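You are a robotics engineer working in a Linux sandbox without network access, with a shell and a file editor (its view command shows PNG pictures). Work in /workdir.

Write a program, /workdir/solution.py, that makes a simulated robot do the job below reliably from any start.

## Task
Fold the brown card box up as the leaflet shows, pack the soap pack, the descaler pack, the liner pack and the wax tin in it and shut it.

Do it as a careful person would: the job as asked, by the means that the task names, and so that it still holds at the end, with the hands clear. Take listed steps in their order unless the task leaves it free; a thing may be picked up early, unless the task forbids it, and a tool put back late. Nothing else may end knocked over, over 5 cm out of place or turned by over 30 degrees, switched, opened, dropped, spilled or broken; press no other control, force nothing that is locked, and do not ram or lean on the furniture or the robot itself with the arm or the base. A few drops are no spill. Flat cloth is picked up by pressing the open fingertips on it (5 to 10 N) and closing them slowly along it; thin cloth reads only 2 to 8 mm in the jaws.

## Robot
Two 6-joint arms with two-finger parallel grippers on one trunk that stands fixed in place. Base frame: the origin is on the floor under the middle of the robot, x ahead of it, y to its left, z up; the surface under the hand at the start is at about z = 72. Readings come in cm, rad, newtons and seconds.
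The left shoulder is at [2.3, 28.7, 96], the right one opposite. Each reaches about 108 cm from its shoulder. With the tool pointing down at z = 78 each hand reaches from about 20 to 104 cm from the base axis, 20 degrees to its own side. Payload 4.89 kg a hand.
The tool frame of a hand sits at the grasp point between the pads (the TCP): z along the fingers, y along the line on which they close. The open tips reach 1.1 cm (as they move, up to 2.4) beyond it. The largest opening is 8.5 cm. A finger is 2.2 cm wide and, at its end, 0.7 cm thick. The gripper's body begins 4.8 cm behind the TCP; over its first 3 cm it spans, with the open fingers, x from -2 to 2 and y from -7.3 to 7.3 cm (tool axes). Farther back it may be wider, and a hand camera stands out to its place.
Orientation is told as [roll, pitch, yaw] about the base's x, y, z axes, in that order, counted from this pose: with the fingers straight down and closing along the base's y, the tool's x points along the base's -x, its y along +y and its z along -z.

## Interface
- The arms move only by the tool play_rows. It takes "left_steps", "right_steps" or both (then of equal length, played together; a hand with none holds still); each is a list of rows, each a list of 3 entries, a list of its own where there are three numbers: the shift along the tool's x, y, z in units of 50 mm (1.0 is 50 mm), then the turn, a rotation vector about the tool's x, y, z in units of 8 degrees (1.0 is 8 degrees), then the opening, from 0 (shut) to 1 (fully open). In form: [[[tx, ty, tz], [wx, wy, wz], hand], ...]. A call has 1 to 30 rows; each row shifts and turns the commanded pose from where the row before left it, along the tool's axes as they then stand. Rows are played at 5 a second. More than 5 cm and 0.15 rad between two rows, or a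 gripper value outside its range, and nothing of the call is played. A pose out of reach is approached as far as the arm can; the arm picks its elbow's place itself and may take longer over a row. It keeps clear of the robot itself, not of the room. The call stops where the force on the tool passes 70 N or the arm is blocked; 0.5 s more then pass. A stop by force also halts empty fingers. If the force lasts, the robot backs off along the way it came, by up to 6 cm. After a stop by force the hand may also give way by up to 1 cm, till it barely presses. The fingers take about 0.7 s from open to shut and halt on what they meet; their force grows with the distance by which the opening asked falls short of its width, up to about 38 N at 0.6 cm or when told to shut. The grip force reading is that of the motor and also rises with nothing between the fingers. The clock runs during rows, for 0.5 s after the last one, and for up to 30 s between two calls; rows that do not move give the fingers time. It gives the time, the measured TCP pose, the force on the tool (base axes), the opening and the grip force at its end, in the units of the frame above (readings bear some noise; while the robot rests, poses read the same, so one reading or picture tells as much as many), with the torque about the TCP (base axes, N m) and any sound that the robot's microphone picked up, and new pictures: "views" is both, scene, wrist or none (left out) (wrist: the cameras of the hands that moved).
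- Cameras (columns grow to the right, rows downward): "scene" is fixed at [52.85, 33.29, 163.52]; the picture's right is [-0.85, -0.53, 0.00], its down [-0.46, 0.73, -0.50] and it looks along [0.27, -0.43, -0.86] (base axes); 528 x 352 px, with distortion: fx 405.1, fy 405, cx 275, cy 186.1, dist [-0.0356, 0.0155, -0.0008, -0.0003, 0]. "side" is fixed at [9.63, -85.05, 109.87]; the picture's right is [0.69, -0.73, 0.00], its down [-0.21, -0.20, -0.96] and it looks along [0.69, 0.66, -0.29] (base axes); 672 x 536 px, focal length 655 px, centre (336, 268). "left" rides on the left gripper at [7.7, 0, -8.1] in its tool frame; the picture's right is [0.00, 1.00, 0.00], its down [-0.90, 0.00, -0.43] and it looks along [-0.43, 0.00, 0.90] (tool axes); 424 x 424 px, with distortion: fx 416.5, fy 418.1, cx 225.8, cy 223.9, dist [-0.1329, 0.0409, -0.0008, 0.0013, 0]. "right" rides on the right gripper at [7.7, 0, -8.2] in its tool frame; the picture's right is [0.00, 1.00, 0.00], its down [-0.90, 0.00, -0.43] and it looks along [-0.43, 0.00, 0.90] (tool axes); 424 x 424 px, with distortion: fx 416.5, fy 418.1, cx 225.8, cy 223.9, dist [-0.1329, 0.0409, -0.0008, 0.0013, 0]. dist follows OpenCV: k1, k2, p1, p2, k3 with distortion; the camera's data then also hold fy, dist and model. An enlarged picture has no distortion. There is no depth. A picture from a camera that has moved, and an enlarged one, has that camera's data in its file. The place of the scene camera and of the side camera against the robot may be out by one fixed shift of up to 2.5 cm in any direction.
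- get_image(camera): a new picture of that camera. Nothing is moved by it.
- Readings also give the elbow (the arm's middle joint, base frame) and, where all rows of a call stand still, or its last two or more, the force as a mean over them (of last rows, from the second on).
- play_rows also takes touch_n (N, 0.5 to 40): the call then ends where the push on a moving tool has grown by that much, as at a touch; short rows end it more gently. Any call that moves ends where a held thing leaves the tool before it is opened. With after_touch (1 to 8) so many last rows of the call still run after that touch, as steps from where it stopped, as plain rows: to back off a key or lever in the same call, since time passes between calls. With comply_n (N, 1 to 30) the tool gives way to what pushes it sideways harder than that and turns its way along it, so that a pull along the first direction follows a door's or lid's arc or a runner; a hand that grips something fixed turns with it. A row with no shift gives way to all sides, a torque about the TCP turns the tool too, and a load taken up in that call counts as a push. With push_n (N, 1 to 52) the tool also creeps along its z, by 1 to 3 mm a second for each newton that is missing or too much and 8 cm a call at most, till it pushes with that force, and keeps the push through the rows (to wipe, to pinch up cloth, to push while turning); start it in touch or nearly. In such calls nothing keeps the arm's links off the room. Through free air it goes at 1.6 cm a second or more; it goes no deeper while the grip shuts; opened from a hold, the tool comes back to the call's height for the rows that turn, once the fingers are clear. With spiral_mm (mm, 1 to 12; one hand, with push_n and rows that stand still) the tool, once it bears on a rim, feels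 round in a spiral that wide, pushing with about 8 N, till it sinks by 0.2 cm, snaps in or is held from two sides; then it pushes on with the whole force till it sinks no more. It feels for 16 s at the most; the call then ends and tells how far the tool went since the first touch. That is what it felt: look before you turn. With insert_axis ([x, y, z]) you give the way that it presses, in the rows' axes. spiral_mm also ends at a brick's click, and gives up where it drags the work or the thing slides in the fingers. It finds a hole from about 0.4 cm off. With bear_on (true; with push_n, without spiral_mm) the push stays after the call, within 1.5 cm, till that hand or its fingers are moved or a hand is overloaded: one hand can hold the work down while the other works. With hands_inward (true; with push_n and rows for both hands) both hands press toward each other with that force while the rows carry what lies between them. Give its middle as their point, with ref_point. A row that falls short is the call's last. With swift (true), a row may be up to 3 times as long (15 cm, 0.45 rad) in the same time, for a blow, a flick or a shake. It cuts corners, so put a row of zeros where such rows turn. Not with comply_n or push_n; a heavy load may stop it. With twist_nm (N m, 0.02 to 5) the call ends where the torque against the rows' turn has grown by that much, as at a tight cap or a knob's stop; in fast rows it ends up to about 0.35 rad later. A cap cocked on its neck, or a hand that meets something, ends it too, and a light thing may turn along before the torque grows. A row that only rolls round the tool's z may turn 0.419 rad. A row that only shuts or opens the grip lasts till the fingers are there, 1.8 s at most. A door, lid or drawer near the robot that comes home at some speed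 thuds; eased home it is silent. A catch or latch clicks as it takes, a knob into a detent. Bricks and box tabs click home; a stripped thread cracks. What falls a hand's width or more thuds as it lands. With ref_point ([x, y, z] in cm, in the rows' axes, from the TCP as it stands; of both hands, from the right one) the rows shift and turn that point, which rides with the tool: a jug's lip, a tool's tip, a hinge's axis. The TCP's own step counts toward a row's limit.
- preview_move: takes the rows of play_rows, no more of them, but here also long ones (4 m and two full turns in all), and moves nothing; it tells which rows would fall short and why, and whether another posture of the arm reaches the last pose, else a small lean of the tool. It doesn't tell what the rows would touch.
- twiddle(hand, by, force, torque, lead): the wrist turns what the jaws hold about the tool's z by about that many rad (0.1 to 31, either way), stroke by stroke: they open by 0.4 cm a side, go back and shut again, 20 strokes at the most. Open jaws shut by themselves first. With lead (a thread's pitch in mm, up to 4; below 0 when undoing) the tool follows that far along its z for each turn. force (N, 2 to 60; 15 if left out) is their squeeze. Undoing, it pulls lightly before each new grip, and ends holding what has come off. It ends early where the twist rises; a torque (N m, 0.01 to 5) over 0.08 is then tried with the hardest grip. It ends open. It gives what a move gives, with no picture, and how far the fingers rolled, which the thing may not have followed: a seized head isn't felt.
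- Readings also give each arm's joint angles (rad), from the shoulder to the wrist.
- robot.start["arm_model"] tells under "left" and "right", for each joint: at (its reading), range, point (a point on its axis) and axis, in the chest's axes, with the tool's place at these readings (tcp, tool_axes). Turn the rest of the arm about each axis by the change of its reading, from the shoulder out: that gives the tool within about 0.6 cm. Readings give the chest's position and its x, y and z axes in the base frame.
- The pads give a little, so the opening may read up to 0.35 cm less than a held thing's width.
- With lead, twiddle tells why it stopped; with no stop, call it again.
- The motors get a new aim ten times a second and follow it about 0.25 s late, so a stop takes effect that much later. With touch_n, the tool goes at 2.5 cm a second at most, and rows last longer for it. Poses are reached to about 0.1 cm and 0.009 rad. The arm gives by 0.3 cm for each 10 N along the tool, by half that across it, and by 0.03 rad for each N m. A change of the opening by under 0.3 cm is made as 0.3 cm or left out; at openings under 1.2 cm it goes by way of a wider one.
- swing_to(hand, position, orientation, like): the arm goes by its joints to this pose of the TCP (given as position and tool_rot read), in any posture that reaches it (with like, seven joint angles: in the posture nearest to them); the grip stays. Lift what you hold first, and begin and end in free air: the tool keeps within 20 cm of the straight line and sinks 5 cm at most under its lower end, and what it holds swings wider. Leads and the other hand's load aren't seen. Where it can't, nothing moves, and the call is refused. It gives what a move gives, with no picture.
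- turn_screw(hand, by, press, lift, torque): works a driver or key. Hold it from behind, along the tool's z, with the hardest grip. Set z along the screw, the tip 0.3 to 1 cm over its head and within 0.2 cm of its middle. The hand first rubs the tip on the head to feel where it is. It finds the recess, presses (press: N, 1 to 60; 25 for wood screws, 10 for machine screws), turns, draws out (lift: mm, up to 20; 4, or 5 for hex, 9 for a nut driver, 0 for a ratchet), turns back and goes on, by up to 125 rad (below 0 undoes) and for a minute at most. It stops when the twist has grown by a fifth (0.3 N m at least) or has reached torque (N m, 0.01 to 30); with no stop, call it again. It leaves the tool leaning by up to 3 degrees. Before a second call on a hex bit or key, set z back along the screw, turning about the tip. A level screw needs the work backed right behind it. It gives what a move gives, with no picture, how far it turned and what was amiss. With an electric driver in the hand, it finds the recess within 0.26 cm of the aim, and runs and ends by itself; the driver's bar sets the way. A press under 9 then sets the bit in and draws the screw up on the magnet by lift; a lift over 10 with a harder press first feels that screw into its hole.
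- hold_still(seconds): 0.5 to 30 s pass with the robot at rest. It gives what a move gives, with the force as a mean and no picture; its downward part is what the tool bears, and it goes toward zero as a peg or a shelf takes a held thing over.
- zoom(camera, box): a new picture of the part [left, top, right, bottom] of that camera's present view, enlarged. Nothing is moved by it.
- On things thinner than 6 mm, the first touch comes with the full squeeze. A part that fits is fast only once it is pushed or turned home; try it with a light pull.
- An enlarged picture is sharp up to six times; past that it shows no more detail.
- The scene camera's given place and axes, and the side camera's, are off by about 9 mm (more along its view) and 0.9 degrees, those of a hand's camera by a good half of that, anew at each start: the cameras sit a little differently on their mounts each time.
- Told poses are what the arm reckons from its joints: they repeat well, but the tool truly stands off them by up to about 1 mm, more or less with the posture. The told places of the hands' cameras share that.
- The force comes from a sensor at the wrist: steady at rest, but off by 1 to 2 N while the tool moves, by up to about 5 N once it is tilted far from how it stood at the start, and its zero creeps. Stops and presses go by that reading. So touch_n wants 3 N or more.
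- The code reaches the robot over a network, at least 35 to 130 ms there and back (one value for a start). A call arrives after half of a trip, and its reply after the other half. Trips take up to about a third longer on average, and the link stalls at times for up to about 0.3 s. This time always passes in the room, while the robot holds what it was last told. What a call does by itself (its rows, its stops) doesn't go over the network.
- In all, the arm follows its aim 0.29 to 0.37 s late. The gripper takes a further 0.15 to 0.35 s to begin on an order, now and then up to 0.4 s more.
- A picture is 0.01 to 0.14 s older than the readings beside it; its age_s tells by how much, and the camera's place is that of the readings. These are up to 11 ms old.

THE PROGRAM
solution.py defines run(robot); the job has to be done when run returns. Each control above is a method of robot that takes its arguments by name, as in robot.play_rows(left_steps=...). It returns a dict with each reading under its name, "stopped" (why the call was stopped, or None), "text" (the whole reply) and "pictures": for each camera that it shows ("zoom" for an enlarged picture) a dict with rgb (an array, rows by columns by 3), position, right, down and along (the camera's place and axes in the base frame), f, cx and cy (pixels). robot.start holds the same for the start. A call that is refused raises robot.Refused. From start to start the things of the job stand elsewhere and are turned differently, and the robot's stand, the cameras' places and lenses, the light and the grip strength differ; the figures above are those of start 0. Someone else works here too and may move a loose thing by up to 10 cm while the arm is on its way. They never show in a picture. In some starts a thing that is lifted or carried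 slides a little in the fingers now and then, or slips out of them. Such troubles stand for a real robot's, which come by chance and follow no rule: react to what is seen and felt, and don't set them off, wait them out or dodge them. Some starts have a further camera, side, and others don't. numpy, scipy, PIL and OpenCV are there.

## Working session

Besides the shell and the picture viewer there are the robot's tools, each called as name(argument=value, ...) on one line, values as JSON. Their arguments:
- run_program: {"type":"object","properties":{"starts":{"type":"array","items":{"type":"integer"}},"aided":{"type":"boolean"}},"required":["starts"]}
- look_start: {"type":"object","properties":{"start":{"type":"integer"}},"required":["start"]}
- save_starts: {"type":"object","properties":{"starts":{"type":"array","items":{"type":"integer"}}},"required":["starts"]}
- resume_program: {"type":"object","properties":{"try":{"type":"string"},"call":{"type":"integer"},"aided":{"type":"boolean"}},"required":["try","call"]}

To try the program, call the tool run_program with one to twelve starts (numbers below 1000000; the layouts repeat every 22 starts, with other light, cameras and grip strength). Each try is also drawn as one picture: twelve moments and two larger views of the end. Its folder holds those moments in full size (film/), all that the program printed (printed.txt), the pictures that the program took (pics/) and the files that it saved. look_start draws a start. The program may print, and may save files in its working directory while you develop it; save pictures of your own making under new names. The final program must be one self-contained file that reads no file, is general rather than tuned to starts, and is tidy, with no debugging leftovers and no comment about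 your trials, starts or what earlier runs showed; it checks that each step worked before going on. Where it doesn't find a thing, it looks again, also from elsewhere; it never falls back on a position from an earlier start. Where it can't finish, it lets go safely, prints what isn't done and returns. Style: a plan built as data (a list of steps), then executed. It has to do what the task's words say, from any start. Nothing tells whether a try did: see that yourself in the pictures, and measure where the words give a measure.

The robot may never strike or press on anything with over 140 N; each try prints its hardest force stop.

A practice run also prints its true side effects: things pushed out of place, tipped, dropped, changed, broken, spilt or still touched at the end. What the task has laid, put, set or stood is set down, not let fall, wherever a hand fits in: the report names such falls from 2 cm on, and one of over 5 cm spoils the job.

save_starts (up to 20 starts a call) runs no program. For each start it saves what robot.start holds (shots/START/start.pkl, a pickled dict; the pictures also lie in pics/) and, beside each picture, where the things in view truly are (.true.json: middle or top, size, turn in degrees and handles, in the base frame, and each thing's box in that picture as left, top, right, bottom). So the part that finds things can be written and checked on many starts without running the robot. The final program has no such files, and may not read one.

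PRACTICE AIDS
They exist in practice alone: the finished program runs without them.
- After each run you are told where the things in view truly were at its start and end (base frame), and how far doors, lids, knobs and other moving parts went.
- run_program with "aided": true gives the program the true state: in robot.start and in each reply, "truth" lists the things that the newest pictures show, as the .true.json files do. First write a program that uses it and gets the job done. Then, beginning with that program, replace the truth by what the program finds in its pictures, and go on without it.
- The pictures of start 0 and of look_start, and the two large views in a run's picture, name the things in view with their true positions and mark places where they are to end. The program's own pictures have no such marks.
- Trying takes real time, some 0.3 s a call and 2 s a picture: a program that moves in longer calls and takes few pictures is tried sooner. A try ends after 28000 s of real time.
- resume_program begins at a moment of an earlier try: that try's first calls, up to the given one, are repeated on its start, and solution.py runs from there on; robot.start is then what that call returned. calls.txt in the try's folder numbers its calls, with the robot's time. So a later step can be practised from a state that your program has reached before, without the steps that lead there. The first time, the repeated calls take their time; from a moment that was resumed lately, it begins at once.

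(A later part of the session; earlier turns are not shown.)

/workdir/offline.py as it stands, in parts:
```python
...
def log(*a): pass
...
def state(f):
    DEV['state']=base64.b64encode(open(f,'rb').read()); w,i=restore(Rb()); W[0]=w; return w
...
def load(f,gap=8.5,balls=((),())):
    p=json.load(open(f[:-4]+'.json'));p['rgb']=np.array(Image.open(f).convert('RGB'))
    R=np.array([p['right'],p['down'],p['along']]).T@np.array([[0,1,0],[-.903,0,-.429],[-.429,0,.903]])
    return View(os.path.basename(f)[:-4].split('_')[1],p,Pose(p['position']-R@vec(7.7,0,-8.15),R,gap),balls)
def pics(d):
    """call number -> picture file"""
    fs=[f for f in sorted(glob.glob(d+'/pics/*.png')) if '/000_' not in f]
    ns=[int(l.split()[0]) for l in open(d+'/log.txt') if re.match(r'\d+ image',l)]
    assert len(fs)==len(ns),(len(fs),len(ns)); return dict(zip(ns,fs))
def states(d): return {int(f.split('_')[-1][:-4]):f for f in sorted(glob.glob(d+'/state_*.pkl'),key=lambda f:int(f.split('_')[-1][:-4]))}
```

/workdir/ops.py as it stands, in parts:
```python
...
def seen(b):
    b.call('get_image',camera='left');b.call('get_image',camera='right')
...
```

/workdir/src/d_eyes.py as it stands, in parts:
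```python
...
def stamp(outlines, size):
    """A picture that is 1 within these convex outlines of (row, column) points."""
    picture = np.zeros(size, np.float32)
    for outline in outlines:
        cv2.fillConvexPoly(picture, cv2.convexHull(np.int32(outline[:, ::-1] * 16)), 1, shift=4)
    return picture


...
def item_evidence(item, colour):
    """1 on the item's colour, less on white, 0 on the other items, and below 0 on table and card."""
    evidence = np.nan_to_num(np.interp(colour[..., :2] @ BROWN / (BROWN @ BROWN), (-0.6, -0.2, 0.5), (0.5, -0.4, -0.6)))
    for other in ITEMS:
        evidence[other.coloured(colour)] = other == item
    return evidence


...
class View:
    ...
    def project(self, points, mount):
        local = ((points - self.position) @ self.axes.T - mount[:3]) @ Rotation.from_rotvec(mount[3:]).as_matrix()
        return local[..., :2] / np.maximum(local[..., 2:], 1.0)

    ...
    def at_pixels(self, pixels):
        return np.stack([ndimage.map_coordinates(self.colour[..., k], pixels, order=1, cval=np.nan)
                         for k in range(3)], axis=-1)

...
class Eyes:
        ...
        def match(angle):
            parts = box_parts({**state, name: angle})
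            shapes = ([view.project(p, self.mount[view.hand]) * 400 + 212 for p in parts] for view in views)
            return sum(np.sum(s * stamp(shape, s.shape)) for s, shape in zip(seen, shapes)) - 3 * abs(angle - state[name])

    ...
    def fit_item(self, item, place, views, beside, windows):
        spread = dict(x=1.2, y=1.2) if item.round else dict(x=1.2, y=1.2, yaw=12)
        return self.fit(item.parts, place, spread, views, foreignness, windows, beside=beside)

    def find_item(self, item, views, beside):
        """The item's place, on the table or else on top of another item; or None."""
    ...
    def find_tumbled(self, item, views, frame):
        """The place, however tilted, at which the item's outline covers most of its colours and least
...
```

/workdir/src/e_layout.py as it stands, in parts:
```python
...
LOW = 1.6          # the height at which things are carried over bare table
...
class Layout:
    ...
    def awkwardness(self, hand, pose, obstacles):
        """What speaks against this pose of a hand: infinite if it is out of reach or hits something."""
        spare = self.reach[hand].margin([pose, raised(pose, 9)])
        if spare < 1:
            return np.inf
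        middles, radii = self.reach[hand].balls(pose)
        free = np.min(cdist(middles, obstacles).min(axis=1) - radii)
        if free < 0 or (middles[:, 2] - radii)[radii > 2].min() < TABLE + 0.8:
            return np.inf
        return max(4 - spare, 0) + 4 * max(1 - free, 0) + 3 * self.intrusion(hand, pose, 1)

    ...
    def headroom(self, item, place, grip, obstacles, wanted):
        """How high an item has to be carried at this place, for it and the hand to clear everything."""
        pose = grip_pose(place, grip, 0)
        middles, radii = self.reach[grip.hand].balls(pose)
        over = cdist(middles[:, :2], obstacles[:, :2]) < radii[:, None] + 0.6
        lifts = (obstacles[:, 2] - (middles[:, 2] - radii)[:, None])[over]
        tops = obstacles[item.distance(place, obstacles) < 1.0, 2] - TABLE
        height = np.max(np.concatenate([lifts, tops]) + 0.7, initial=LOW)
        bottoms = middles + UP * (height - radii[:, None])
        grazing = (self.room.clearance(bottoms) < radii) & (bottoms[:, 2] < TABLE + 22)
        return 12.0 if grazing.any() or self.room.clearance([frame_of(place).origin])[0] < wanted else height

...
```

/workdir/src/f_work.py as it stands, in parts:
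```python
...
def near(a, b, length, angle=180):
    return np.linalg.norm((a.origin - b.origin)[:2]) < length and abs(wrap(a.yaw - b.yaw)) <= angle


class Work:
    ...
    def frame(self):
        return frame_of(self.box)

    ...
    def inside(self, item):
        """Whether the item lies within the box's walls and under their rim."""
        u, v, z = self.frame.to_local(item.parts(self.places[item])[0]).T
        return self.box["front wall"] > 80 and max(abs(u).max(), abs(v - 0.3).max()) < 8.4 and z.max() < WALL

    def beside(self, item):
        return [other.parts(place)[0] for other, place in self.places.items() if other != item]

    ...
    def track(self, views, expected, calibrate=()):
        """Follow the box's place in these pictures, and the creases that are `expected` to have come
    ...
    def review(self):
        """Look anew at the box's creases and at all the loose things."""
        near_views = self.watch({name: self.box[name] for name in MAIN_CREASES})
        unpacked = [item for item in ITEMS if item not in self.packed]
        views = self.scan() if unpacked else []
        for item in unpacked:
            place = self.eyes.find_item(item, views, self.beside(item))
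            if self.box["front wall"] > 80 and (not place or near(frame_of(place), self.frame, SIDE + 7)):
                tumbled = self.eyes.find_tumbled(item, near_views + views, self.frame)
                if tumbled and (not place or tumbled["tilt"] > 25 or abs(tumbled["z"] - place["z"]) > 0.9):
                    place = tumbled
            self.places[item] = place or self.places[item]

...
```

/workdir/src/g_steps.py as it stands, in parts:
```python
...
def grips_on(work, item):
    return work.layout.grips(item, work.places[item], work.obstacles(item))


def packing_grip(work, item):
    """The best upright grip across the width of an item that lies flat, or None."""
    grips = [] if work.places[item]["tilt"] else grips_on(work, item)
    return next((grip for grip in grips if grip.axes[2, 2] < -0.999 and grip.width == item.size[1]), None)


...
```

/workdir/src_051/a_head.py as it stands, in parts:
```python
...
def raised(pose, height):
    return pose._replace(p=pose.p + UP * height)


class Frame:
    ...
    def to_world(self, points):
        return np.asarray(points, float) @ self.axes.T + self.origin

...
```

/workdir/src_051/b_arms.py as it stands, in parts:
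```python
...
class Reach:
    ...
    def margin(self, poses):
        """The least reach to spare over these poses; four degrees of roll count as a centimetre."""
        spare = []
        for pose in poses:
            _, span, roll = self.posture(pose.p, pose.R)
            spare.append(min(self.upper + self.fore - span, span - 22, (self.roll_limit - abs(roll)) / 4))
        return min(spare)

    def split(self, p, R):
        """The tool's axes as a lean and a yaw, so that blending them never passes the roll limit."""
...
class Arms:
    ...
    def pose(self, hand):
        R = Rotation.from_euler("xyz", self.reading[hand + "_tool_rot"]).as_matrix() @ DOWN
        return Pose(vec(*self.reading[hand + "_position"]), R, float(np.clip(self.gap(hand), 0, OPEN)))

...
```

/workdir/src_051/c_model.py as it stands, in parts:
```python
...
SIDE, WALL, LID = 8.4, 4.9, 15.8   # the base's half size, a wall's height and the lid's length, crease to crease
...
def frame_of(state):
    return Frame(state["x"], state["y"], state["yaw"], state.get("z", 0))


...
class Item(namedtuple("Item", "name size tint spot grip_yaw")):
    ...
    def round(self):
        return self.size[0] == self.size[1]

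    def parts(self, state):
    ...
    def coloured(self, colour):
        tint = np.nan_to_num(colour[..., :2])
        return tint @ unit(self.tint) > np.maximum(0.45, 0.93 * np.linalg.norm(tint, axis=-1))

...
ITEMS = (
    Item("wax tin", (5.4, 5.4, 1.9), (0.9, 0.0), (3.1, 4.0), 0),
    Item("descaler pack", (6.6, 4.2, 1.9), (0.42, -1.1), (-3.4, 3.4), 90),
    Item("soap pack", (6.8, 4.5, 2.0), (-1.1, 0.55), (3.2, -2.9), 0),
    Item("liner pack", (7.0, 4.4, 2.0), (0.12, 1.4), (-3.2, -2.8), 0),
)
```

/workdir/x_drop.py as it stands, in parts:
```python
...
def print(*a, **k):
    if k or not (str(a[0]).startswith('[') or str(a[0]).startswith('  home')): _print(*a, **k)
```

```bash
cd /workdir && cat t_tum.py && cat offline.py && cat dev.py && ls runs | tail -26 && ls runs/052_start44 | head -30
```

```text
from offline import *
CASES=[(44,315,1),(44,351,2),(44,422,2),(46,264,0),(49,272,1),(52,397,3),(54,239,0),(56,246,0),(60,249,0),(65,311,2),(65,365,2),(65,396,3),(44,239,0),(49,230,0),(52,295,1),(52,351,2),(52,243,0)]
def case(s,n,i):
    d=f'runs/050_start{s}';sts=states(d);P=pics(d);w=state(sts[max(k for k in sts if k<n)])
    ns=[k for k in P if n-15<k<=n];views=[load(P[k]) for k in ns]
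    l=next(l for l in open(d+'/printed.txt') if f'[{n}] after review' in l)
    at=np.array(re.search(r'at \[(.*?)\]',l).group(1).split(),float);tilt=float(re.search(r'tilt (\d+)',l).group(1))
    w.track(views[:2],{})
    return w,ITEMS[i],views,w.frame.to_world(at),tilt
if __name__=='__main__':
    rows=[]
    for c in CASES[:12]:
        w,it,views,p,tilt=case(*c);row=[]
        for v in views:
            r,cc=v.pixels(v.project(p,w.eyes.mount[v.hand])).astype(int)
            im=np.pad(v.picture['rgb'],((500,500),(500,500),(0,0)))[r+450:r+550,cc+450:cc+550]
            row.append(im if im.shape[:2]==(100,100) else np.zeros((100,100,3),np.uint8))
        rows.append(np.hstack(row))
    Image.fromarray(np.uint8(np.clip(np.vstack(rows)*1.6,0,255))).save('v/tum.png')
import sys,glob,pickle,base64,os
src=''.join(open(f).read() for f in sorted(glob.glob('/workdir/src/*.py')))
exec(src); DEV={}; exec(open('/workdir/dev.py').read())
def log(*a): pass
class Rb: start=pickle.load(open('/workdir/shots/0/start.pkl','rb'))
def state(f):
    DEV['state']=base64.b64encode(open(f,'rb').read()); w,i=restore(Rb()); W[0]=w; return w
import json,re
from PIL import Image
def pose_of(f,gap=8.5):
    p=json.load(open(f[:-4]+'.json'))
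    R=np.array([p['right'],p['down'],p['along']]).T@np.array([[0,1,0],[-.903,0,-.429],[-.429,0,.903]])
    return Pose(p['position']-R@vec(7.7,0,-8.15),R,gap)
def load(f,gap=8.5,balls=((),())):
    p=json.load(open(f[:-4]+'.json'));p['rgb']=np.array(Image.open(f).convert('RGB'))
    R=np.array([p['right'],p['down'],p['along']]).T@np.array([[0,1,0],[-.903,0,-.429],[-.429,0,.903]])
    return View(os.path.basename(f)[:-4].split('_')[1],p,Pose(p['position']-R@vec(7.7,0,-8.15),R,gap),balls)
def pics(d):
    """call number -> picture file"""
    fs=[f for f in sorted(glob.glob(d+'/pics/*.png')) if '/000_' not in f]
    ns=[int(l.split()[0]) for l in open(d+'/log.txt') if re.match(r'\d+ image',l)]
    assert len(fs)==len(ns),(len(fs),len(ns)); return dict(zip(ns,fs))
def states(d): return {int(f.split('_')[-1][:-4]):f for f in sorted(glob.glob(d+'/state_*.pkl'),key=lambda f:int(f.split('_')[-1][:-4]))}


# ======== dev hooks
import pickle, base64, time as _time, traceback
np.set_printoptions(suppress=True, precision=2, linewidth=220)
T = {}; N = [0]; W = [None]
def short(n): return n.replace('brown card box ', '').replace('lid wing', 'wing').replace('lid flap', 'flap')
def ini(n): return ''.join(w[0] for w in n.split()) if ' ' in n else n
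def log(*a):
    with open('log.txt', 'a') as f: print(*a, file=f)
def both(*a): print(*a); log(*a)
_call = Arms.call
def call(self, name, **k):
    if DEV.get('film') and name == 'play_rows' and DEV['cur'] in DEV['film']: k['views'] = 'wrist'
    N[0] += 1
    r = _call(self, name, **k)
    for t in r.get('truth') or []: T[short(t['name'])] = t
    if name == 'get_image': log(N[0], 'image', k)
    else:
        w = W[0]; X = w.frame if w and 'x' in w.box else Frame(0, 0, 0); o = f'{N[0]} t={r["time"]:.0f} {len(k.get("left_steps") or k.get("right_steps") or [])}rows'
        for h in HANDS:
            p = self.pose(h)
            if p.p[2] < TABLE + 24: o += f' |{h[0]} {X.to_local(p.p + p.R[:, 2] * tip_reach(p.gap)).round(2)} F{(self.force(h) @ X.axes).round().astype(int)} g={self.gap(h)}/{r[h + "_gripper_force"]:.0f}'
        if r.get('truth'):
            new = {n: t['now'] for n, t in T.items() if 'now' in t}; old = DEV.get('old', {}); DEV['old'] = new
            o += ' ' + ' '.join(f'{ini(n)}={a:.0f}' for n, a in sorted(new.items()) if abs(a - old.get(n, 0)) > .9)
            b = T.get('brown card box')
            if b and w and 'x' in w.box:
                off = np.append(X.to_local(b['centre'])[:2], wrap(b['yaw'] - X.yaw)).round(1)
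                if np.abs((off - DEV.get('off', 0)) * (1, 1, .2)).max() > .14: o += f' box{off}'; DEV['off'] = off
        extra = [l for l in r['text'].split('\n') if not l.startswith(('left', 'right', 'time', 'chest'))]
        log(o, extra or '')
    return r
Arms.call = call
_fit = Eyes.fit
def fit(self, shape, state, spread, *a, **k):
    s, q = _fit(self, shape, state, spread, *a, **k)
    log('   fit', getattr(getattr(shape, '__self__', None), 'name', 'box'), f'{q:.2f}', {ini(n): round(float(s[n] - state[n]), 2) for n in spread})
    return s, q
Eyes.fit = fit
def report(w, tag=''):
    b = T.get('brown card box')
    if not b or 'x' not in w.box: return
    o = f'  [{N[0]}] {tag} err=({w.box["x"] - b["centre"][0]:.2f},{w.box["y"] - b["centre"][1]:.2f},{wrap(w.box["yaw"] - b["yaw"]):.1f})'
    seen = DEV.setdefault('seen', {})
    for n in PANELS:
        if n in T and 'now' in T[n]:
            if abs(T[n]['now'] - seen.get(n, (0, 0))[0]) > 2.5 or abs(w.box[n] - seen.get(n, (0, 0))[1]) > 5:
                seen[n] = T[n]['now'], w.box[n]; o += f' {ini(n)}={T[n]["now"]:.0f}/{w.box[n]:.0f}'
    both(o)
_track = Work.track
def track(self, *a, **k):
    r = _track(self, *a, **k); report(self, 'seen' if r else 'LOST'); return r
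Work.track = track
def item_err(w, it):
    t, p = T.get(it.name), w.places.get(it)
    return t and p and f'{it.name[:4]} err={vec(p["x"] - t["centre"][0], p["y"] - t["centre"][1], 0 if it.round else wrap(p["yaw"] - t["yaw"], 0, 180)).round(1)} at {w.frame.to_local(t["centre"]).round(1)}'
_locate = Work.locate
def locate(self, it, h):
    _locate(self, it, h); both(f'  [{N[0]}] located', item_err(self, it))
Work.locate = locate
_take = Work.take
def take(self, it, choose):
    r = _take(self, it, choose); g = r and self.load[1]
    both(f'  [{N[0]}] take', item_err(self, it), g and f'{g.hand} tilt {np.degrees(np.arccos(-g.axes[2, 2])):.0f} w {g.width}'); return r
Work.take = take
def dump(w, index):
    room = w.layout and w.layout.room
    d = dict(index=index, n=N[0], box=w.box, places={i.name: p for i, p in w.places.items()}, packed=[i.name for i in w.packed], mount=w.eyes.mount, table=w.eyes.table,
             room=room and (room.corner, room.edge, np.float16(room.distance)), home=w.home and (*w.home.origin[:2], w.home.yaw), aim={h: tuple(p) for h, p in w.arms.aim.items()},
             zero=w.arms.zero, model=DEV['model'], T=T, extra={k: v for k, v in vars(w).items() if isinstance(v, (int, float, str, bool))})
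    pickle.dump(d, open(f'state_{N[0]}.pkl', 'wb'))
def restore(robot):
    d = pickle.loads(base64.b64decode(DEV['state'])); robot.start = {**robot.start, **d['model']}; DEV['model'] = d['model']
    w = Work(robot); by = {i.name: i for i in ITEMS}; T.update(d['T']); N[0] = d['n']
    w.box, w.places, w.packed = d['box'], {by[n]: {'tilt': 0, 'rising': 0, **p} for n, p in d['places'].items()}, [by[n] for n in d['packed']]
    w.eyes.mount, w.eyes.table = d['mount'], d['table']; w.arms.aim = {h: Pose(*p) for h, p in d['aim'].items()}; w.arms.zero = d['zero']
    vars(w).update(d['extra'])
    if d['room']:
        room = Room.__new__(Room); room.corner, room.edge, room.distance = d['room'][0], d['room'][1], np.float64(d['room'][2])
        w.layout, w.home = Layout(w.arms.reach, room), Frame(*d['home'])
    return w, d['index']
_carry = carry_out
def carry_out(work, step):
    DEV['cur'] = step.title; dump(work, PLAN.index(step)); t = _time.time()
    log('==', step.title); print(f'[{N[0]}] {step.title[:28]}')
    return _carry(work, step)
_run = run
def run(robot):
    global TRIES
    TRIES = DEV.get('tries', TRIES); t0 = _time.time()
    if DEV.get('state'): w, first = restore(robot)
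    else:
        DEV['model'] = {k: robot.start[k] for k in ('arm_model', 'chest position')}; w, first = Work(robot), 0
        for t in robot.start.get('truth') or []: T[short(t['name'])] = t
    W[0] = w
    if DEV.get('hook'): globals()[DEV['hook']](w); return
    for step in PLAN[first:DEV.get('until')]:
        if not carry_out(w, step): print('GAVE UP'); break
        if step.action is survey: report(w, 'survey'); both('  home', w.home.origin[:2], 'edge', w.layout.room.edge, *[item_err(w, i) for i in ITEMS])
    dump(w, PLAN.index(step) + 1); print('end', N[0], 'calls', round(_time.time() - t0), 's', 'sim', w.arms.reading['time'])
050_start60
050_start65
051_start100
051_start101
051_start102
051_start103
051_start104
051_start105
051_start106
051_start107
051_start108
051_start109
051_start110
051_start111
052_start44
052_start46
052_start49
052_start52
052_start54
052_start56
052_start60
052_start65
052_start69
052_start73
052_start77
052_start83
calls.txt
film
film.png
log.txt
pics
printed.txt
solution.py
state_0.pkl
state_110.pkl
state_124.pkl
state_146.pkl
state_159.pkl
state_176.pkl
state_18.pkl
state_194.pkl
state_211.pkl
state_284.pkl
state_364.pkl
state_48.pkl
state_57.pkl
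state_69.pkl
state_85.pkl
state_98.pkl
```

```bash
cd /workdir && for s in 44 46 49 52 54 56 60 65 69 73 77 83; do echo "== $s"; grep -E "DROP|after review" runs/052_start$s/log.txt | cut -c1-170 | awk '{k=$2$3$4; if (k!=last) print; last=k}' | head -9; done
```

```text
== 44
  [243] DROP wax  D=0.6 from [-7.6 -0.2  6. ] gap 5.08
  [259] after review wax  err=[0.5 0.1 0. ] at [-6.9  0.   2.9] tilt 80 est 85 z 0.5
  [325] DROP desc D=3.5 from [-4.7  3.1  6. ] gap 3.93
  [341] after review desc err=[-0.1  0.   1.6] at [-4.8  2.9  1.2] tilt 0 est 27 z 0.3
== 46
  [223] DROP wax  D=3.5 from [ 1.5 -4.8  6. ] gap 5.12
  [239] after review wax  err=[ 0.1 -0.2  0. ] at [ 1.5 -4.7  1.2] tilt 0 est 0 z 0.0
  [269] DROP desc D=1.5 from [-3.3 -6.8  5.9] gap 3.92
  [285] after review desc err=[-0.   0.  -0.2] at [-3.2 -5.6  2.4] tilt 90 est 84 z 0.9
== 49
  [212] DROP wax  D=-1.0 from [-1.4 -9.4  6. ] gap 5.12
  [228] after review wax  err=[ 0.1 -0.1  0. ] at [ -1.1 -14.7   0.9] tilt 180 est 0 z 0.0
  [263] DROP desc D=3.5 from [-4.1 -4.9  6. ] gap 3.92
  [279] after review desc err=[ 0.1 -0.2  0.6] at [-4.1 -4.9  1.2] tilt 0 est 0 z 0.0
  [290] DROP soap D=0.6 from [ 1.6 -7.7  5.8] gap 4.2
  [306] after review soap err=[  0.4   0.2 -15.1] at [ 1.3 -6.1  3.7] tilt 90 est 83 z 0.4
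== 52
  [226] DROP wax  D=2.5 from [-0.5 -5.9  5.8] gap 5.12
  [242] after review wax  err=[0.1 0.2 0. ] at [-0.4 -5.6  2.9] tilt 61 est 72 z 0.0
  [279] DROP desc D=0.6 from [-2.5 -7.7  5.9] gap 3.92
  [295] after review desc err=[ 0.1 -0.1 -1.6] at [-3.7 -6.2  2.4] tilt 90 est 83 z 0.7
== 54
  [227] DROP wax  D=3.5 from [-0.8 -4.9  5.8] gap 5.12
  [243] after review wax  err=[ 0.1 -0.4  0. ] at [-0.9 -5.1  1.2] tilt 0 est 0 z 0.0
  [273] DROP desc D=1.5 from [-0.1 -6.8  5.9] gap 3.92
  [289] after review desc err=[ 0.5 -0.2  0.4] at [-1.3 -2.5  1.2] tilt 180 est 0 z 0.0
  [315] DROP soap D=-1.0 from [ 3.  -9.3  5.9] gap 4.24
  [331] after review soap err=[-3.4  6.2 23.1] at [ 2.9 -9.5  6.9] tilt 0 est 0 z 0.0
  [366] DROP line D=0.6 from [-7.7 -4.3  6. ] gap 4.35
  [383] after review line err=[ 0.  -0.1  1.7] at [-7.9 -4.5  6.1] tilt 1 est 35 z 4.0
== 56
  [246] after review wax  err=[0.1 0.1 0. ] at [  0.4 -13.5   0.9] tilt 0 est 0 z 0.0
  [281] DROP desc D=2.5 from [-5.9  2.2  6. ] gap 3.89
  [297] after review desc err=[ 0.1 -0.2 -0.9] at [-5.   1.6  1.2] tilt 0 est 0 z 0.0
  [327] DROP soap D=-1.0 from [ 3.8 -9.2  5.9] gap 4.25
  [343] after review soap err=[  0.5   6.  -23.1] at [ 3.8 -9.3  6.8] tilt 0 est 0 z 0.0
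  [390] DROP line D=3.5 from [-3.9 -4.8  6. ] gap 4.07
  [406] after review line err=[0.3 0.6 0.2] at [-4.3 -3.9  1.3] tilt 0 est 0 z 0.0
== 60
  [233] DROP wax  D=0.6 from [-7.7 -0.1  6. ] gap 5.12
  [249] after review wax  err=[0.5 0.1 0. ] at [-6.7  0.3  2.9] tilt 80 est 84 z 0.7
  [289] DROP desc D=3.5 from [-1.3 -4.9  6. ] gap 3.93
  [305] after review desc err=[ 0.  -0.3 -0.9] at [-2.  -5.1  1.2] tilt 0 est 43 z 0.0
  [341] DROP soap D=3.5 from [ 3.4 -4.8  5.9] gap 4.23
  [357] after review soap err=[ 0.1 -0.2 -0.6] at [ 4.2 -3.9  1.3] tilt 0 est 0 z 0.0
  [368] DROP line D=3.5 from [-4.9 -2.9  6. ] gap 4.11
  [384] after review line err=[ 0.1 -0.2 -1. ] at [-5.2 -3.   1.3] tilt 0 est 38 z 0.4
== 65
  [239] DROP wax  D=1.5 from [-6.8  1.4  6. ] gap 5.15
  [255] after review wax  err=[0.  0.1 0. ] at [-4.7  1.7  3. ] tilt 96 est 80 z 0.7
  [291] DROP desc D=1.5 from [-1.4 -6.9  5.9] gap 3.94
  [307] after review desc err=[-0.1 -0.1 -1.2] at [-1.7 -5.9  2.4] tilt 90 est 79 z 1.0
== 69
  [241] DROP wax  D=0.6 from [-7.7 -0.7  6. ] gap 5.12
  [257] after review wax  err=[0.6 0.1 0. ] at [-7.  -0.2  2.9] tilt 80 est 85 z 0.5
  [294] DROP desc D=1.5 from [-1.8 -6.8  5.9] gap 3.88
  [310] after review desc err=[ 0.1 -0.1  0.6] at [-1.5 -5.7  2.4] tilt 90 est 77 z 0.9
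== 73
  [255] DROP wax  D=0.6 from [-0.8 -7.8  5.9] gap 5.12
  [271] after review wax  err=[-0.1 -0.1  0. ] at [ -0.6 -17.4   0.9] tilt 180 est 0 z 0.0
  [327] DROP desc D=0.6 from [-4.1 -7.7  5.9] gap 3.92
  [343] after review desc err=[-0.1 -0.1  0.4] at [-4.1 -3.7  1.2] tilt 180 est 0 z 0.0
  [354] DROP soap D=-1.0 from [ 1.6 -9.4  6. ] gap 4.23
  [370] after review soap err=[-0.2 -0.1  1.3] at [  2.4 -13.1   3.4] tilt 90 est 89 z 0.2
  [445] DROP line D=2.5 from [-2.  -5.8  6. ] gap 4.37
  [462] after review line err=[-0.2  0.  -0.1] at [-2.2 -5.5  5. ] tilt 32 est 29 z 2.7
== 77
  [227] DROP wax  D=0.6 from [-0.8 -7.7  5.9] gap 5.11
  [243] after review wax  err=[ 0.1 -0.   0. ] at [-0.8 -2.8  1.2] tilt 180 est 0 z 0.0
  [269] DROP desc D=-1.0 from [-4.4 -9.3  5.9] gap 3.88
  [285] after review desc err=[-0.2  0.   1.1] at [ -6.  -10.7   2.1] tilt 90 est 86 z 0.9
  [322] DROP soap D=3.5 from [ 2.6 -4.8  5.9] gap 4.24
  [338] after review soap err=[ 0.2 -0.1  0.2] at [ 1.9 -4.   1.3] tilt 0 est 0 z 0.0
  [368] DROP line D=2.5 from [-4.5 -5.9  6. ] gap 4.31
  [385] after review line err=[ 0.   0.1 -0.5] at [-4.8 -5.3  3.8] tilt 56 est 54 z 0.3
== 83
  [266] DROP wax  D=0.6 from [-2.9 -7.7  5.9] gap 5.28
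  [283] after review wax  err=[0.2 0.  0. ] at [-2.9 -7.8  6.3] tilt 11 est 26 z 4.0
```

```bash
cd /workdir && cat > t_tum5.py <<'EOF'
from offline import *
import offline,time
offline.report=lambda *a:None
def cases():
    for s in (44,46,49,52,54,56,60,65,69,73,77,83):
        d=f'runs/052_start{s}';seen=set()
        for l in open(d+'/log.txt'):
            m=re.match(r'\s+\[(\d+)\] after review (\w+) +err=.*at \[(.*?)\] tilt (\d+)',l)
            if m and m.group(2) not in seen:
                seen.add(m.group(2));yield d,int(m.group(1)),next(i for i in ITEMS if i.name.startswith(m.group(2))),np.array(m.group(3).split(),float),float(m.group(4))
def case(d,n,it,at,tilt):
    sts=states(d);P=pics(d);w=state(sts[max(k for k in sts if k<n)])
    views=[load(P[k]) for k in P if n-15<k<=n];w.track(views[:2],{})
    return w,views,w.frame.to_world(at),min(tilt,180-tilt)
def score(eyes,item,views,place,middle):
    size,t=(120,120),0
    def pixels(view, points): return view.pixels(view.project(points, eyes.mount[view.hand])).T
    for view in views:
        corner = pixels(view, middle).round() - size[0] / 2
        colour = view.at_pixels(np.indices(size) + corner[:, None, None]) - eyes.table[view.hand]
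        if item.coloured(colour).any(): t+=np.sum(item_evidence(item,colour)*stamp([pixels(view,item.parts(place)[0])-corner],size))
    return t
if __name__=='__main__':
  for c in list(cases())[int(sys.argv[1])::2]:
    w,views,p,tilt=case(*c);it=c[2]
    flat=w.eyes.find_item(it,views[2:],w.beside(it));tu=w.eyes.find_tumbled(it,views,w.frame)
    o=f'{c[0][-2:]} {it.name[:4]} t{tilt:2.0f} {c[3]} '
    if flat:
        _,sh=w.eyes.fit_item(it,flat,views[2:],w.beside(it),(5,));_,sh2=w.eyes.fit_item(it,flat,views,w.beside(it),(5,))
        o+=f'flat z{flat["z"]} e{np.hypot(flat["x"]-p[0],flat["y"]-p[1]):.1f} sh {sh:.2f} {sh2:.2f} sc {score(w.eyes,it,views,flat,p):.0f}'
    else: o+='flat none'
    if tu: o+=f' | tum t{tu["tilt"]:.0f} z{tu["z"]:.1f} e{np.hypot(tu["x"]-p[0],tu["y"]-p[1]):.1f} sc {score(w.eyes,it,views,tu,p):.0f}'
    print(o,flush=True)
EOF
(python3 t_tum5.py 0 > /tmp/a.txt 2>&1 & python3 t_tum5.py 1 > /tmp/b.txt 2>&1; wait); cat /tmp/a.txt /tmp/b.txt | sort -k3,3
```

```text
46 wax  t 0 [ 1.5 -4.7  1.2] flat z0.0 e0.3 sh 0.68 0.57 sc 761 | tum t12 z0.3 e0.1 sc 1452
49 wax  t 0 [ -1.1 -14.7   0.9] flat z0.0 e0.2 sh 0.91 0.83 sc 7872 | tum t0 z0.0 e0.2 sc 7921
54 wax  t 0 [-0.9 -5.1  1.2] flat z0.0 e0.5 sh 0.65 0.57 sc 1171 | tum t13 z0.2 e0.2 sc 1660
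56 wax  t 0 [  0.4 -13.5   0.9] flat z0.0 e0.1 sh 0.77 0.77 sc 2017 | tum t4 z0.0 e0.1 sc 2166
73 wax  t 0 [ -0.6 -17.4   0.9] flat z0.0 e0.1 sh 1.00 0.95 sc 8121 | tum t0 z0.0 e0.2 sc 8167
77 wax  t 0 [-0.8 -2.8  1.2] flat z0.0 e0.1 sh 0.79 0.72 sc 6624 | tum t10 z0.1 e0.1 sc 6910
83 wax  t11 [-2.9 -7.8  6.3] flat none | tum t26 z4.0 e0.2 sc 3431
52 wax  t61 [-0.4 -5.6  2.9] flat none | tum t72 z0.0 e0.3 sc 3021
44 wax  t80 [-6.9  0.   2.9] flat none | tum t85 z0.5 e0.5 sc 3028
60 wax  t80 [-6.7  0.3  2.9] flat none | tum t85 z0.7 e0.6 sc 2963
69 wax  t80 [-7.  -0.2  2.9] flat none | tum t95 z0.6 e0.6 sc 2829
65 wax  t84 [-4.7  1.7  3. ] flat none | tum t80 z0.7 e0.1 sc 3020
44 desc t 0 [-4.8  2.9  1.2] flat z0.0 e0.1 sh 0.66 0.51 sc 5616 | tum t27 z0.3 e0.1 sc 6186
49 desc t 0 [-4.1 -4.9  1.2] flat z0.0 e0.3 sh 0.54 0.52 sc 6884 | tum t2 z0.5 e0.2 sc 7239
54 desc t 0 [-1.3 -2.5  1.2] flat z0.0 e0.5 sh 0.60 0.58 sc 9079 | tum t1 z0.5 e0.1 sc 10012
54 line t 1 [-7.9 -4.5  6.1] flat none | tum t35 z3.9 e0.2 sc 9147
54 soap t 0 [ 2.9 -9.5  6.9] flat z0.0 e7.1 sh 0.74 0.69 sc 7336 | tum t1 z0.3 e7.0 sc 7481
56 desc t 0 [-5.   1.6  1.2] flat z0.0 e0.2 sh 0.78 0.72 sc 7881 | tum t15 z0.1 e0.1 sc 8260
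56 line t 0 [-4.3 -3.9  1.3] flat z0.0 e0.7 sh 0.62 0.53 sc 5132 | tum t15 z0.2 e0.2 sc 6210
56 soap t 0 [ 3.8 -9.3  6.8] flat z0.0 e6.0 sh 0.84 0.80 sc 8511 | tum t13 z0.0 e6.0 sc 8702
60 desc t 0 [-2.  -5.1  1.2] flat z0.0 e0.3 sh 0.76 0.63 sc 6234 | tum t43 z0.0 e0.3 sc 6729
60 line t 0 [-5.2 -3.   1.3] flat z0.0 e0.3 sh 0.68 0.65 sc 6836 | tum t38 z0.5 e0.1 sc 7172
60 soap t 0 [ 4.2 -3.9  1.3] flat z0.0 e0.2 sh 0.85 0.75 sc 3920 | tum t12 z0.1 e0.0 sc 4117
73 desc t 0 [-4.1 -3.7  1.2] flat z0.0 e0.1 sh 0.64 0.54 sc 8142 | tum t3 z0.6 e0.2 sc 8725
77 soap t 0 [ 1.9 -4.   1.3] flat z0.0 e0.2 sh 0.89 0.75 sc 4432 | tum t7 z0.2 e0.1 sc 4724
73 line t32 [-2.2 -5.5  5. ] flat z2.0 e0.8 sh 0.60 0.36 sc 7865 | tum t29 z2.7 e0.2 sc 9590
77 line t56 [-4.8 -5.3  3.8] flat none | tum t55 z0.3 e0.1 sc 5906
46 desc t90 [-3.2 -5.6  2.4] flat none | tum t84 z0.9 e0.0 sc 5613
49 soap t90 [ 1.3 -6.1  3.7] flat none | tum t83 z0.4 e0.4 sc 4024
52 desc t90 [-3.7 -6.2  2.4] flat none | tum t83 z0.7 e0.1 sc 5174
65 desc t90 [-1.7 -5.9  2.4] flat none | tum t79 z1.0 e0.1 sc 5436
69 desc t90 [-1.5 -5.7  2.4] flat none | tum t77 z0.8 e0.2 sc 5605
73 soap t90 [  2.4 -13.1   3.4] flat none | tum t89 z0.2 e0.3 sc 4076
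77 desc t90 [ -6.  -10.7   2.1] flat none | tum t86 z0.9 e0.2 sc 4633
```

```bash
cd /workdir && for s in 56 69 77; do echo "== $s"; grep -vE "^\[|^  home|seen err" runs/052_start$s/printed.txt | cut -c1-190 | tail -16; done; grep -n "take" runs/052_start*/printed.txt | grep -E "w (6\.|7\.)" | cut -c1-150
```

```text
== 56
  [343] after review soap err=[  0.5   6.  -23.1] at [ 3.8 -9.3  6.8] tilt 0 est 0 z 0.0
  [347] take soap err=[ 0.1 -0.1 -0.1] at [  3.2 -15.3   1. ] left tilt 0 w 4.5
pack the soap pack: stopped in row 13 (left hand): the held thing left the tool; the commanded pose is now the measured one
  [364] after review soap err=[0.  0.  0.8] at [ 10.8 -25.3   1. ] tilt 180 est 0 z 0.0
  [368] take soap err=[0.  0.1 0.5] at [ 10.9 -25.2   1. ] left tilt 0 w 4.5
  [383] take line err=[ 0.1 -0.1  0.1] at [-12.  -29.8   1. ] left tilt 0 w 4.4
  [390] DROP line D=3.5 from [-3.9 -4.8  6. ] gap 4.07
pack the liner pack: test drop
  [406] after review line err=[0.3 0.6 0.2] at [-4.3 -3.9  1.3] tilt 0 est 0 z 0.0
  [410] take line err=[0.2 0.5 0.3] at [-4.2 -3.3  1.3] left tilt 0 w 7.0
pack the liner pack: the liner pack is not seen
pack the liner pack: the box is not seen
  [469] after review line err=[0.2 0.1 1.2] at [-4.3  0.5  2.5] tilt 21 est 23 z 0.2
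pack the liner pack: the fingers have missed the liner pack
GAVE UP
end 485 calls 3324 s sim 1129.1
== 69
  [257] after review wax  err=[0.6 0.1 0. ] at [-7.  -0.2  2.9] tilt 80 est 85 z 0.5
  [261] take wax  err=[0.6 0.  0. ] at [-7.  -0.3  2.9] right tilt 0 w 5.4
  [267] located wax  err=[0.2 0.1 0. ] at [-19.7   9.6   0.9]
  [271] take wax  err=[0. 0. 0.] at [-19.7   9.6   1. ] right tilt 0 w 5.4
  [287] take desc err=[0.1 0.  0.3] at [ -3.8 -36.6   1. ] right tilt 0 w 4.2
  [294] DROP desc D=1.5 from [-1.8 -6.8  5.9] gap 3.88
pack the descaler pack: test drop
  [310] after review desc err=[ 0.1 -0.1  0.6] at [-1.5 -5.7  2.4] tilt 90 est 77 z 0.9
  [314] take desc err=[-0.  -0.1  0.6] at [-1.6 -5.7  2.4] left tilt 0 w 6.6
pack the descaler pack: the descaler pack is not seen
  [359] after review desc err=[-0.2  0.3 -0. ] at [-0.1  4.2  2.4] tilt 90 est 0 z 2.0
pack the descaler pack: the descaler pack is not seen
  [390] after review desc err=[-0.2  0.3 -0. ] at [0.3 4.3 2.4] tilt 90 est 0 z 2.0
pack the descaler pack: the descaler pack is not seen
GAVE UP
end 406 calls 2923 s sim 935.9
== 77
  [322] DROP soap D=3.5 from [ 2.6 -4.8  5.9] gap 4.24
pack the soap pack: test drop
  [338] after review soap err=[ 0.2 -0.1  0.2] at [ 1.9 -4.   1.3] tilt 0 est 0 z 0.0
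  [342] located soap err=[ 0.2 -0.1 -0.3] at [ 1.9 -4.   1.3]
  [346] take soap err=[-0.  -0.1 -0.3] at [ 1.7 -4.   1.3] left tilt 0 w 4.5
  [361] take line err=[0.1 0.1 1. ] at [-23.7 -33.3   1. ] left tilt 0 w 4.4
  [368] DROP line D=2.5 from [-4.5 -5.9  6. ] gap 4.31
pack the liner pack: test drop
  [385] after review line err=[ 0.   0.1 -0.5] at [-4.8 -5.3  3.8] tilt 56 est 54 z 0.3
pack the liner pack: the fingers met something beside the liner pack
  [404] after review line err=[-0.1  0.2 -2.7] at [-4.8 -5.2  3.8] tilt 56 est 55 z 0.6
pack the liner pack: the fingers met something beside the liner pack
  [423] after review line err=[ 0.   0.2 -1.3] at [-4.8 -5.3  3.8] tilt 56 est 55 z 0.6
pack the liner pack: the fingers met something beside the liner pack
GAVE UP
end 427 calls 3258 s sim 1046.0
runs/052_start54/printed.txt:25:  [387] take line err=[ 0.  -0.   0.7] at [-7.9 -4.4  6. ] left tilt 0 w 7.0
runs/052_start56/printed.txt:29:  [410] take line err=[0.2 0.5 0.3] at [-4.2 -3.3  1.3] left tilt 0 w 7.0
runs/052_start60/printed.txt:17:  [309] take desc err=[-0.1 -0.3  0.1] at [-2.1 -5.1  1.3] left tilt 0 w 6.6
runs/052_start69/printed.txt:17:  [314] take desc err=[-0.  -0.1  0.6] at [-1.6 -5.7  2.4] left tilt 0 w 6.6
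runs/052_start73/printed.txt:26:  [399] take line err=[-0.  -0.2 -0. ] at [-28.9 -13.2   1. ] left tilt 32 w 7.0
runs/052_start77/printed.txt:12:  [289] take desc err=[-0.   0.   0.1] at [ -5.8 -10.7   2.1] left tilt 0 w 6.6
```

```bash
cd /workdir && awk '/^31[1-9] |^32[0-2] /' runs/052_start69/log.txt | cut -c1-260; echo; awk '/^40[7-9] |^41[0-6] /' runs/052_start56/log.txt | cut -c1-260; grep -E "^(315|316|317) " runs/052_start69/calls.txt | cut -c1-300
```

```text
311 t=796 23rows |l [-1.66 -5.55  7.47] F[ 0  1 -1] g=8.48/0  
312 image {'camera': 'left'}
313 t=798 8rows |l [-1.69 -5.56  3.52] F[0 0 1] g=8.48/0  
314 t=802 10rows |l [-1.71 -5.56  2.96] F[0 0 1] g=6.56/8  
315 t=807 18rows |l [ 11.43 -24.54   3.58] F[0 0 0] g=6.52/8  box[  8.4 -20.1  38.7] 
316 t=810 9rows |l [ 11.44 -24.52   3.46] F[1 3 5] g=6.56/8  box[  8.8 -20.8  39.7] 
317 t=811 7rows |l [ 11.43 -24.49   3.34] F[ 1 -1 -6] g=6.52/8  ["stopped in row 3 (left hand): the force on the tool changed by as much as was asked; the commanded pose now lies on the row's line, as far along as the tool got"]
318 t=814 11rows |l [ 11.53 -24.66  10.55] F[ 1 -1 -7] g=7.21/0  
319 t=817 14rows  
320 image {'camera': 'left'}
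321 t=821 14rows  
322 image {'camera': 'left'}

407 t=974 15rows |l [-4.69 -4.53  5.15] F[ 0  0 -1] g=8.5/0  
408 image {'camera': 'left'}
409 t=977 9rows |l [-4.48 -3.79  1.18] F[1 0 0] g=8.5/0  box[-0.   0.5 -0.2] 
410 t=985 10rows |l [-4.49 -3.82  1.08] F[ 1 -1  3] g=7.78/27 iw=102 box[-0.   0.8 -0.2] 
411 t=990 15rows |l [-20.87 -10.82   2.5 ] F[ 0  0 -3] g=7.78/27 bw=-2 box[-14.6  -9.2 -32.2] 
412 t=992 5rows |l [-20.95 -10.77   1.09] F[1 0 3] g=7.78/27 bw=0 ["stopped in row 5 (left hand): the force on the tool changed by as much as was asked; the commanded pose now lies on the row's line, as far along as the tool got"]
413 t=995 11rows |l [-20.91 -10.77   8.11] F[0 0 0] g=8.06/11 bw=4 iw=104 wt=77 box[-15.   -9.7 -31.2] 
414 t=998 11rows bw=0 rbe=72 wt=75 box[-16.2 -11.8 -31.2] ['heard: thud']
415 image {'camera': 'left'}
416 t=1002 14rows  
315 807.0 s play_rows
316 809.6 s play_rows
317 810.6 s play_rows
```

```bash
cd /workdir && cp -r src src_052 && python3 - <<'EOF'
import re
def sub(f,a,b):
    s=open(f).read(); assert s.count(a)==1,(f,a); open(f,'w').write(s.replace(a,b))
sub('src/f_work.py','''            if self.box["front wall"] > 80 and (not place or near(frame_of(place), self.frame, SIDE + 7)):
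                tumbled = self.eyes.find_tumbled(item, near_views + views, self.frame)
                if tumbled and (not place or tumbled["tilt"] > 25 or abs(tumbled["z"] - place["z"]) > 0.9):
                    place = tumbled
''','''            if self.box["front wall"] > 80 and (not place or place["z"]):
                place = self.eyes.find_tumbled(item, near_views + views, self.frame) or place
''')
sub('src/e_layout.py','''        """What speaks against this pose of a hand: infinite if it is out of reach or hits something."""
        spare = self.reach[hand].margin([pose, raised(pose, 9)])
        if spare < 1:
            return np.inf
''','''        """What speaks against this pose of a hand: infinite if it is out of reach, hits something
        or has something else between its fingers."""
        spare = self.reach[hand].margin([pose, raised(pose, 9)])
        if spare < 1 or (abs((obstacles - pose.p) @ pose.R + (0, 0, 1.7)) < (0.6, pose.gap / 2, 3.1)).all(axis=1).any():
            return np.inf
''')
sub('src/e_layout.py','''        height = np.max(np.concatenate([lifts, tops]) + 0.7, initial=LOW)
''','''        height = np.max(np.concatenate([lifts, tops]) + (0.7 if grip.laid is None else 1.8), initial=LOW)
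''')
EOF
cat > t_tum6.py <<'EOF'
from t_tum5 import *
for c in list(cases())[int(sys.argv[1])::2]:
    w,views,p,tilt=case(*c);it=c[2]
    w.watch=lambda *a:views[:2];w.scan=lambda:views[2:]
    w.review();pl=w.places[it];G=grips_on(w,it)
    o=f'{c[0][-2:]} {it.name[:4]} t{tilt:2.0f} {c[3]} est t{pl["tilt"]:.0f} z{pl["z"]:.1f} e={np.hypot(pl["x"]-p[0],pl["y"]-p[1]):.1f} in={int(w.inside(it))} n={len(G)} pk={int(bool(packing_grip(w,it)))}'
    for g in G[:1]: o+=f' {g.hand[0]} w{g.width} s{g.slack} tilt{np.degrees(np.arccos(-g.axes[2,2])):.0f} off{g.offset.round(1)}'
    print(o,flush=True)
EOF
(python3 t_tum6.py 0 > /tmp/a.txt 2>&1 & python3 t_tum6.py 1 > /tmp/b.txt 2>&1; wait); cat /tmp/a.txt /tmp/b.txt | sort -k3,3
```

```text
46 wax  t 0 [ 1.5 -4.7  1.2] est t0 z0.0 e=0.3 in=1 n=26 pk=1 l w5.4 s2.2 tilt0 off[0. 0. 0.]
49 wax  t 0 [ -1.1 -14.7   0.9] est t0 z0.0 e=0.2 in=0 n=148 pk=1 l w5.4 s2.2 tilt0 off[0. 0. 0.]
54 wax  t 0 [-0.9 -5.1  1.2] est t0 z0.0 e=0.5 in=1 n=20 pk=1 l w5.4 s2.2 tilt0 off[0. 0. 0.]
56 wax  t 0 [  0.4 -13.5   0.9] est t0 z0.0 e=0.1 in=0 n=97 pk=1 l w5.4 s2.2 tilt0 off[0. 0. 0.]
73 wax  t 0 [ -0.6 -17.4   0.9] est t0 z0.0 e=0.1 in=0 n=146 pk=1 l w5.4 s2.2 tilt0 off[0. 0. 0.]
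77 wax  t 0 [-0.8 -2.8  1.2] est t0 z0.0 e=0.1 in=1 n=53 pk=1 l w5.4 s2.2 tilt0 off[0. 0. 0.]
83 wax  t11 [-2.9 -7.8  6.3] est t26 z4.0 e=0.2 in=0 n=276 pk=0 l w5.4 s2.2 tilt0 off[0.  0.  0.4]
52 wax  t61 [-0.4 -5.6  2.9] est t72 z0.0 e=0.3 in=0 n=32 pk=0 l w5.4 s2.2 tilt0 off[-0.7  0.   1.3]
44 wax  t80 [-6.9  0.   2.9] est t85 z0.5 e=0.5 in=0 n=12 pk=0 r w5.4 s2.2 tilt0 off[0.  0.7 1.1]
60 wax  t80 [-6.7  0.3  2.9] est t85 z0.7 e=0.6 in=0 n=12 pk=0 l w5.4 s2.2 tilt0 off[0.  0.7 1.1]
69 wax  t80 [-7.  -0.2  2.9] est t95 z0.6 e=0.6 in=0 n=12 pk=0 r w5.4 s2.2 tilt0 off[-0.7  0.   1.2]
65 wax  t84 [-4.7  1.7  3. ] est t80 z0.7 e=0.1 in=0 n=36 pk=0 l w5.4 s2.2 tilt0 off[0.  0.  1.9]
44 desc t 0 [-4.8  2.9  1.2] est t0 z0.0 e=0.1 in=1 n=0 pk=0
49 desc t 0 [-4.1 -4.9  1.2] est t0 z0.0 e=0.3 in=1 n=0 pk=0
54 desc t 0 [-1.3 -2.5  1.2] est t0 z0.0 e=0.5 in=1 n=33 pk=1 l w4.2 s1.2 tilt0 off[0. 0. 0.]
54 line t 1 [-7.9 -4.5  6.1] est t35 z3.9 e=0.2 in=0 n=24 pk=0 l w7.0 s2.2 tilt0 off[0.  0.  1.2]
54 soap t 0 [ 2.9 -9.5  6.9] est t0 z0.0 e=7.1 in=0 n=52 pk=1 l w4.5 s2.2 tilt0 off[0. 0. 0.]
56 desc t 0 [-5.   1.6  1.2] est t0 z0.0 e=0.2 in=1 n=10 pk=1 l w4.2 s1.2 tilt0 off[0. 0. 0.]
56 line t 0 [-4.3 -3.9  1.3] est t0 z0.0 e=0.7 in=1 n=0 pk=0
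56 soap t 0 [ 3.8 -9.3  6.8] est t0 z0.0 e=6.0 in=0 n=58 pk=1 l w4.5 s2.2 tilt0 off[0. 0. 0.]
60 desc t 0 [-2.  -5.1  1.2] est t0 z0.0 e=0.3 in=1 n=0 pk=0
60 line t 0 [-5.2 -3.   1.3] est t0 z0.0 e=0.3 in=1 n=0 pk=0
60 soap t 0 [ 4.2 -3.9  1.3] est t0 z0.0 e=0.2 in=1 n=0 pk=0
73 desc t 0 [-4.1 -3.7  1.2] est t0 z0.0 e=0.1 in=1 n=0 pk=0
77 soap t 0 [ 1.9 -4.   1.3] est t0 z0.0 e=0.2 in=1 n=22 pk=1 l w4.5 s2.2 tilt0 off[0. 0. 0.]
73 line t32 [-2.2 -5.5  5. ] est t29 z2.7 e=0.2 in=0 n=72 pk=0 l w4.4 s2.2 tilt0 off[0. 0. 1.]
77 line t56 [-4.8 -5.3  3.8] est t55 z0.3 e=0.1 in=0 n=4 pk=0 l w4.4 s1.2 tilt0 off[0.  0.  1.8]
46 desc t90 [-3.2 -5.6  2.4] est t84 z0.9 e=0.0 in=0 n=0 pk=0
49 soap t90 [ 1.3 -6.1  3.7] est t83 z0.4 e=0.4 in=0 n=0 pk=0
52 desc t90 [-3.7 -6.2  2.4] est t83 z0.7 e=0.1 in=0 n=0 pk=0
65 desc t90 [-1.7 -5.9  2.4] est t79 z1.0 e=0.1 in=0 n=32 pk=0 l w6.6 s2.2 tilt0 off[0.  0.  0.6]
69 desc t90 [-1.5 -5.7  2.4] est t77 z0.8 e=0.2 in=0 n=28 pk=0 l w6.6 s2.2 tilt0 off[0.  0.  1.4]
73 soap t90 [  2.4 -13.1   3.4] est t89 z0.2 e=0.3 in=0 n=48 pk=0 l w4.5 s2.2 tilt0 off[0.  0.  1.8]
77 desc t90 [ -6.  -10.7   2.1] est t86 z0.9 e=0.2 in=0 n=48 pk=0 l w6.6 s2.2 tilt0 off[0.  0.  0.6]
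```

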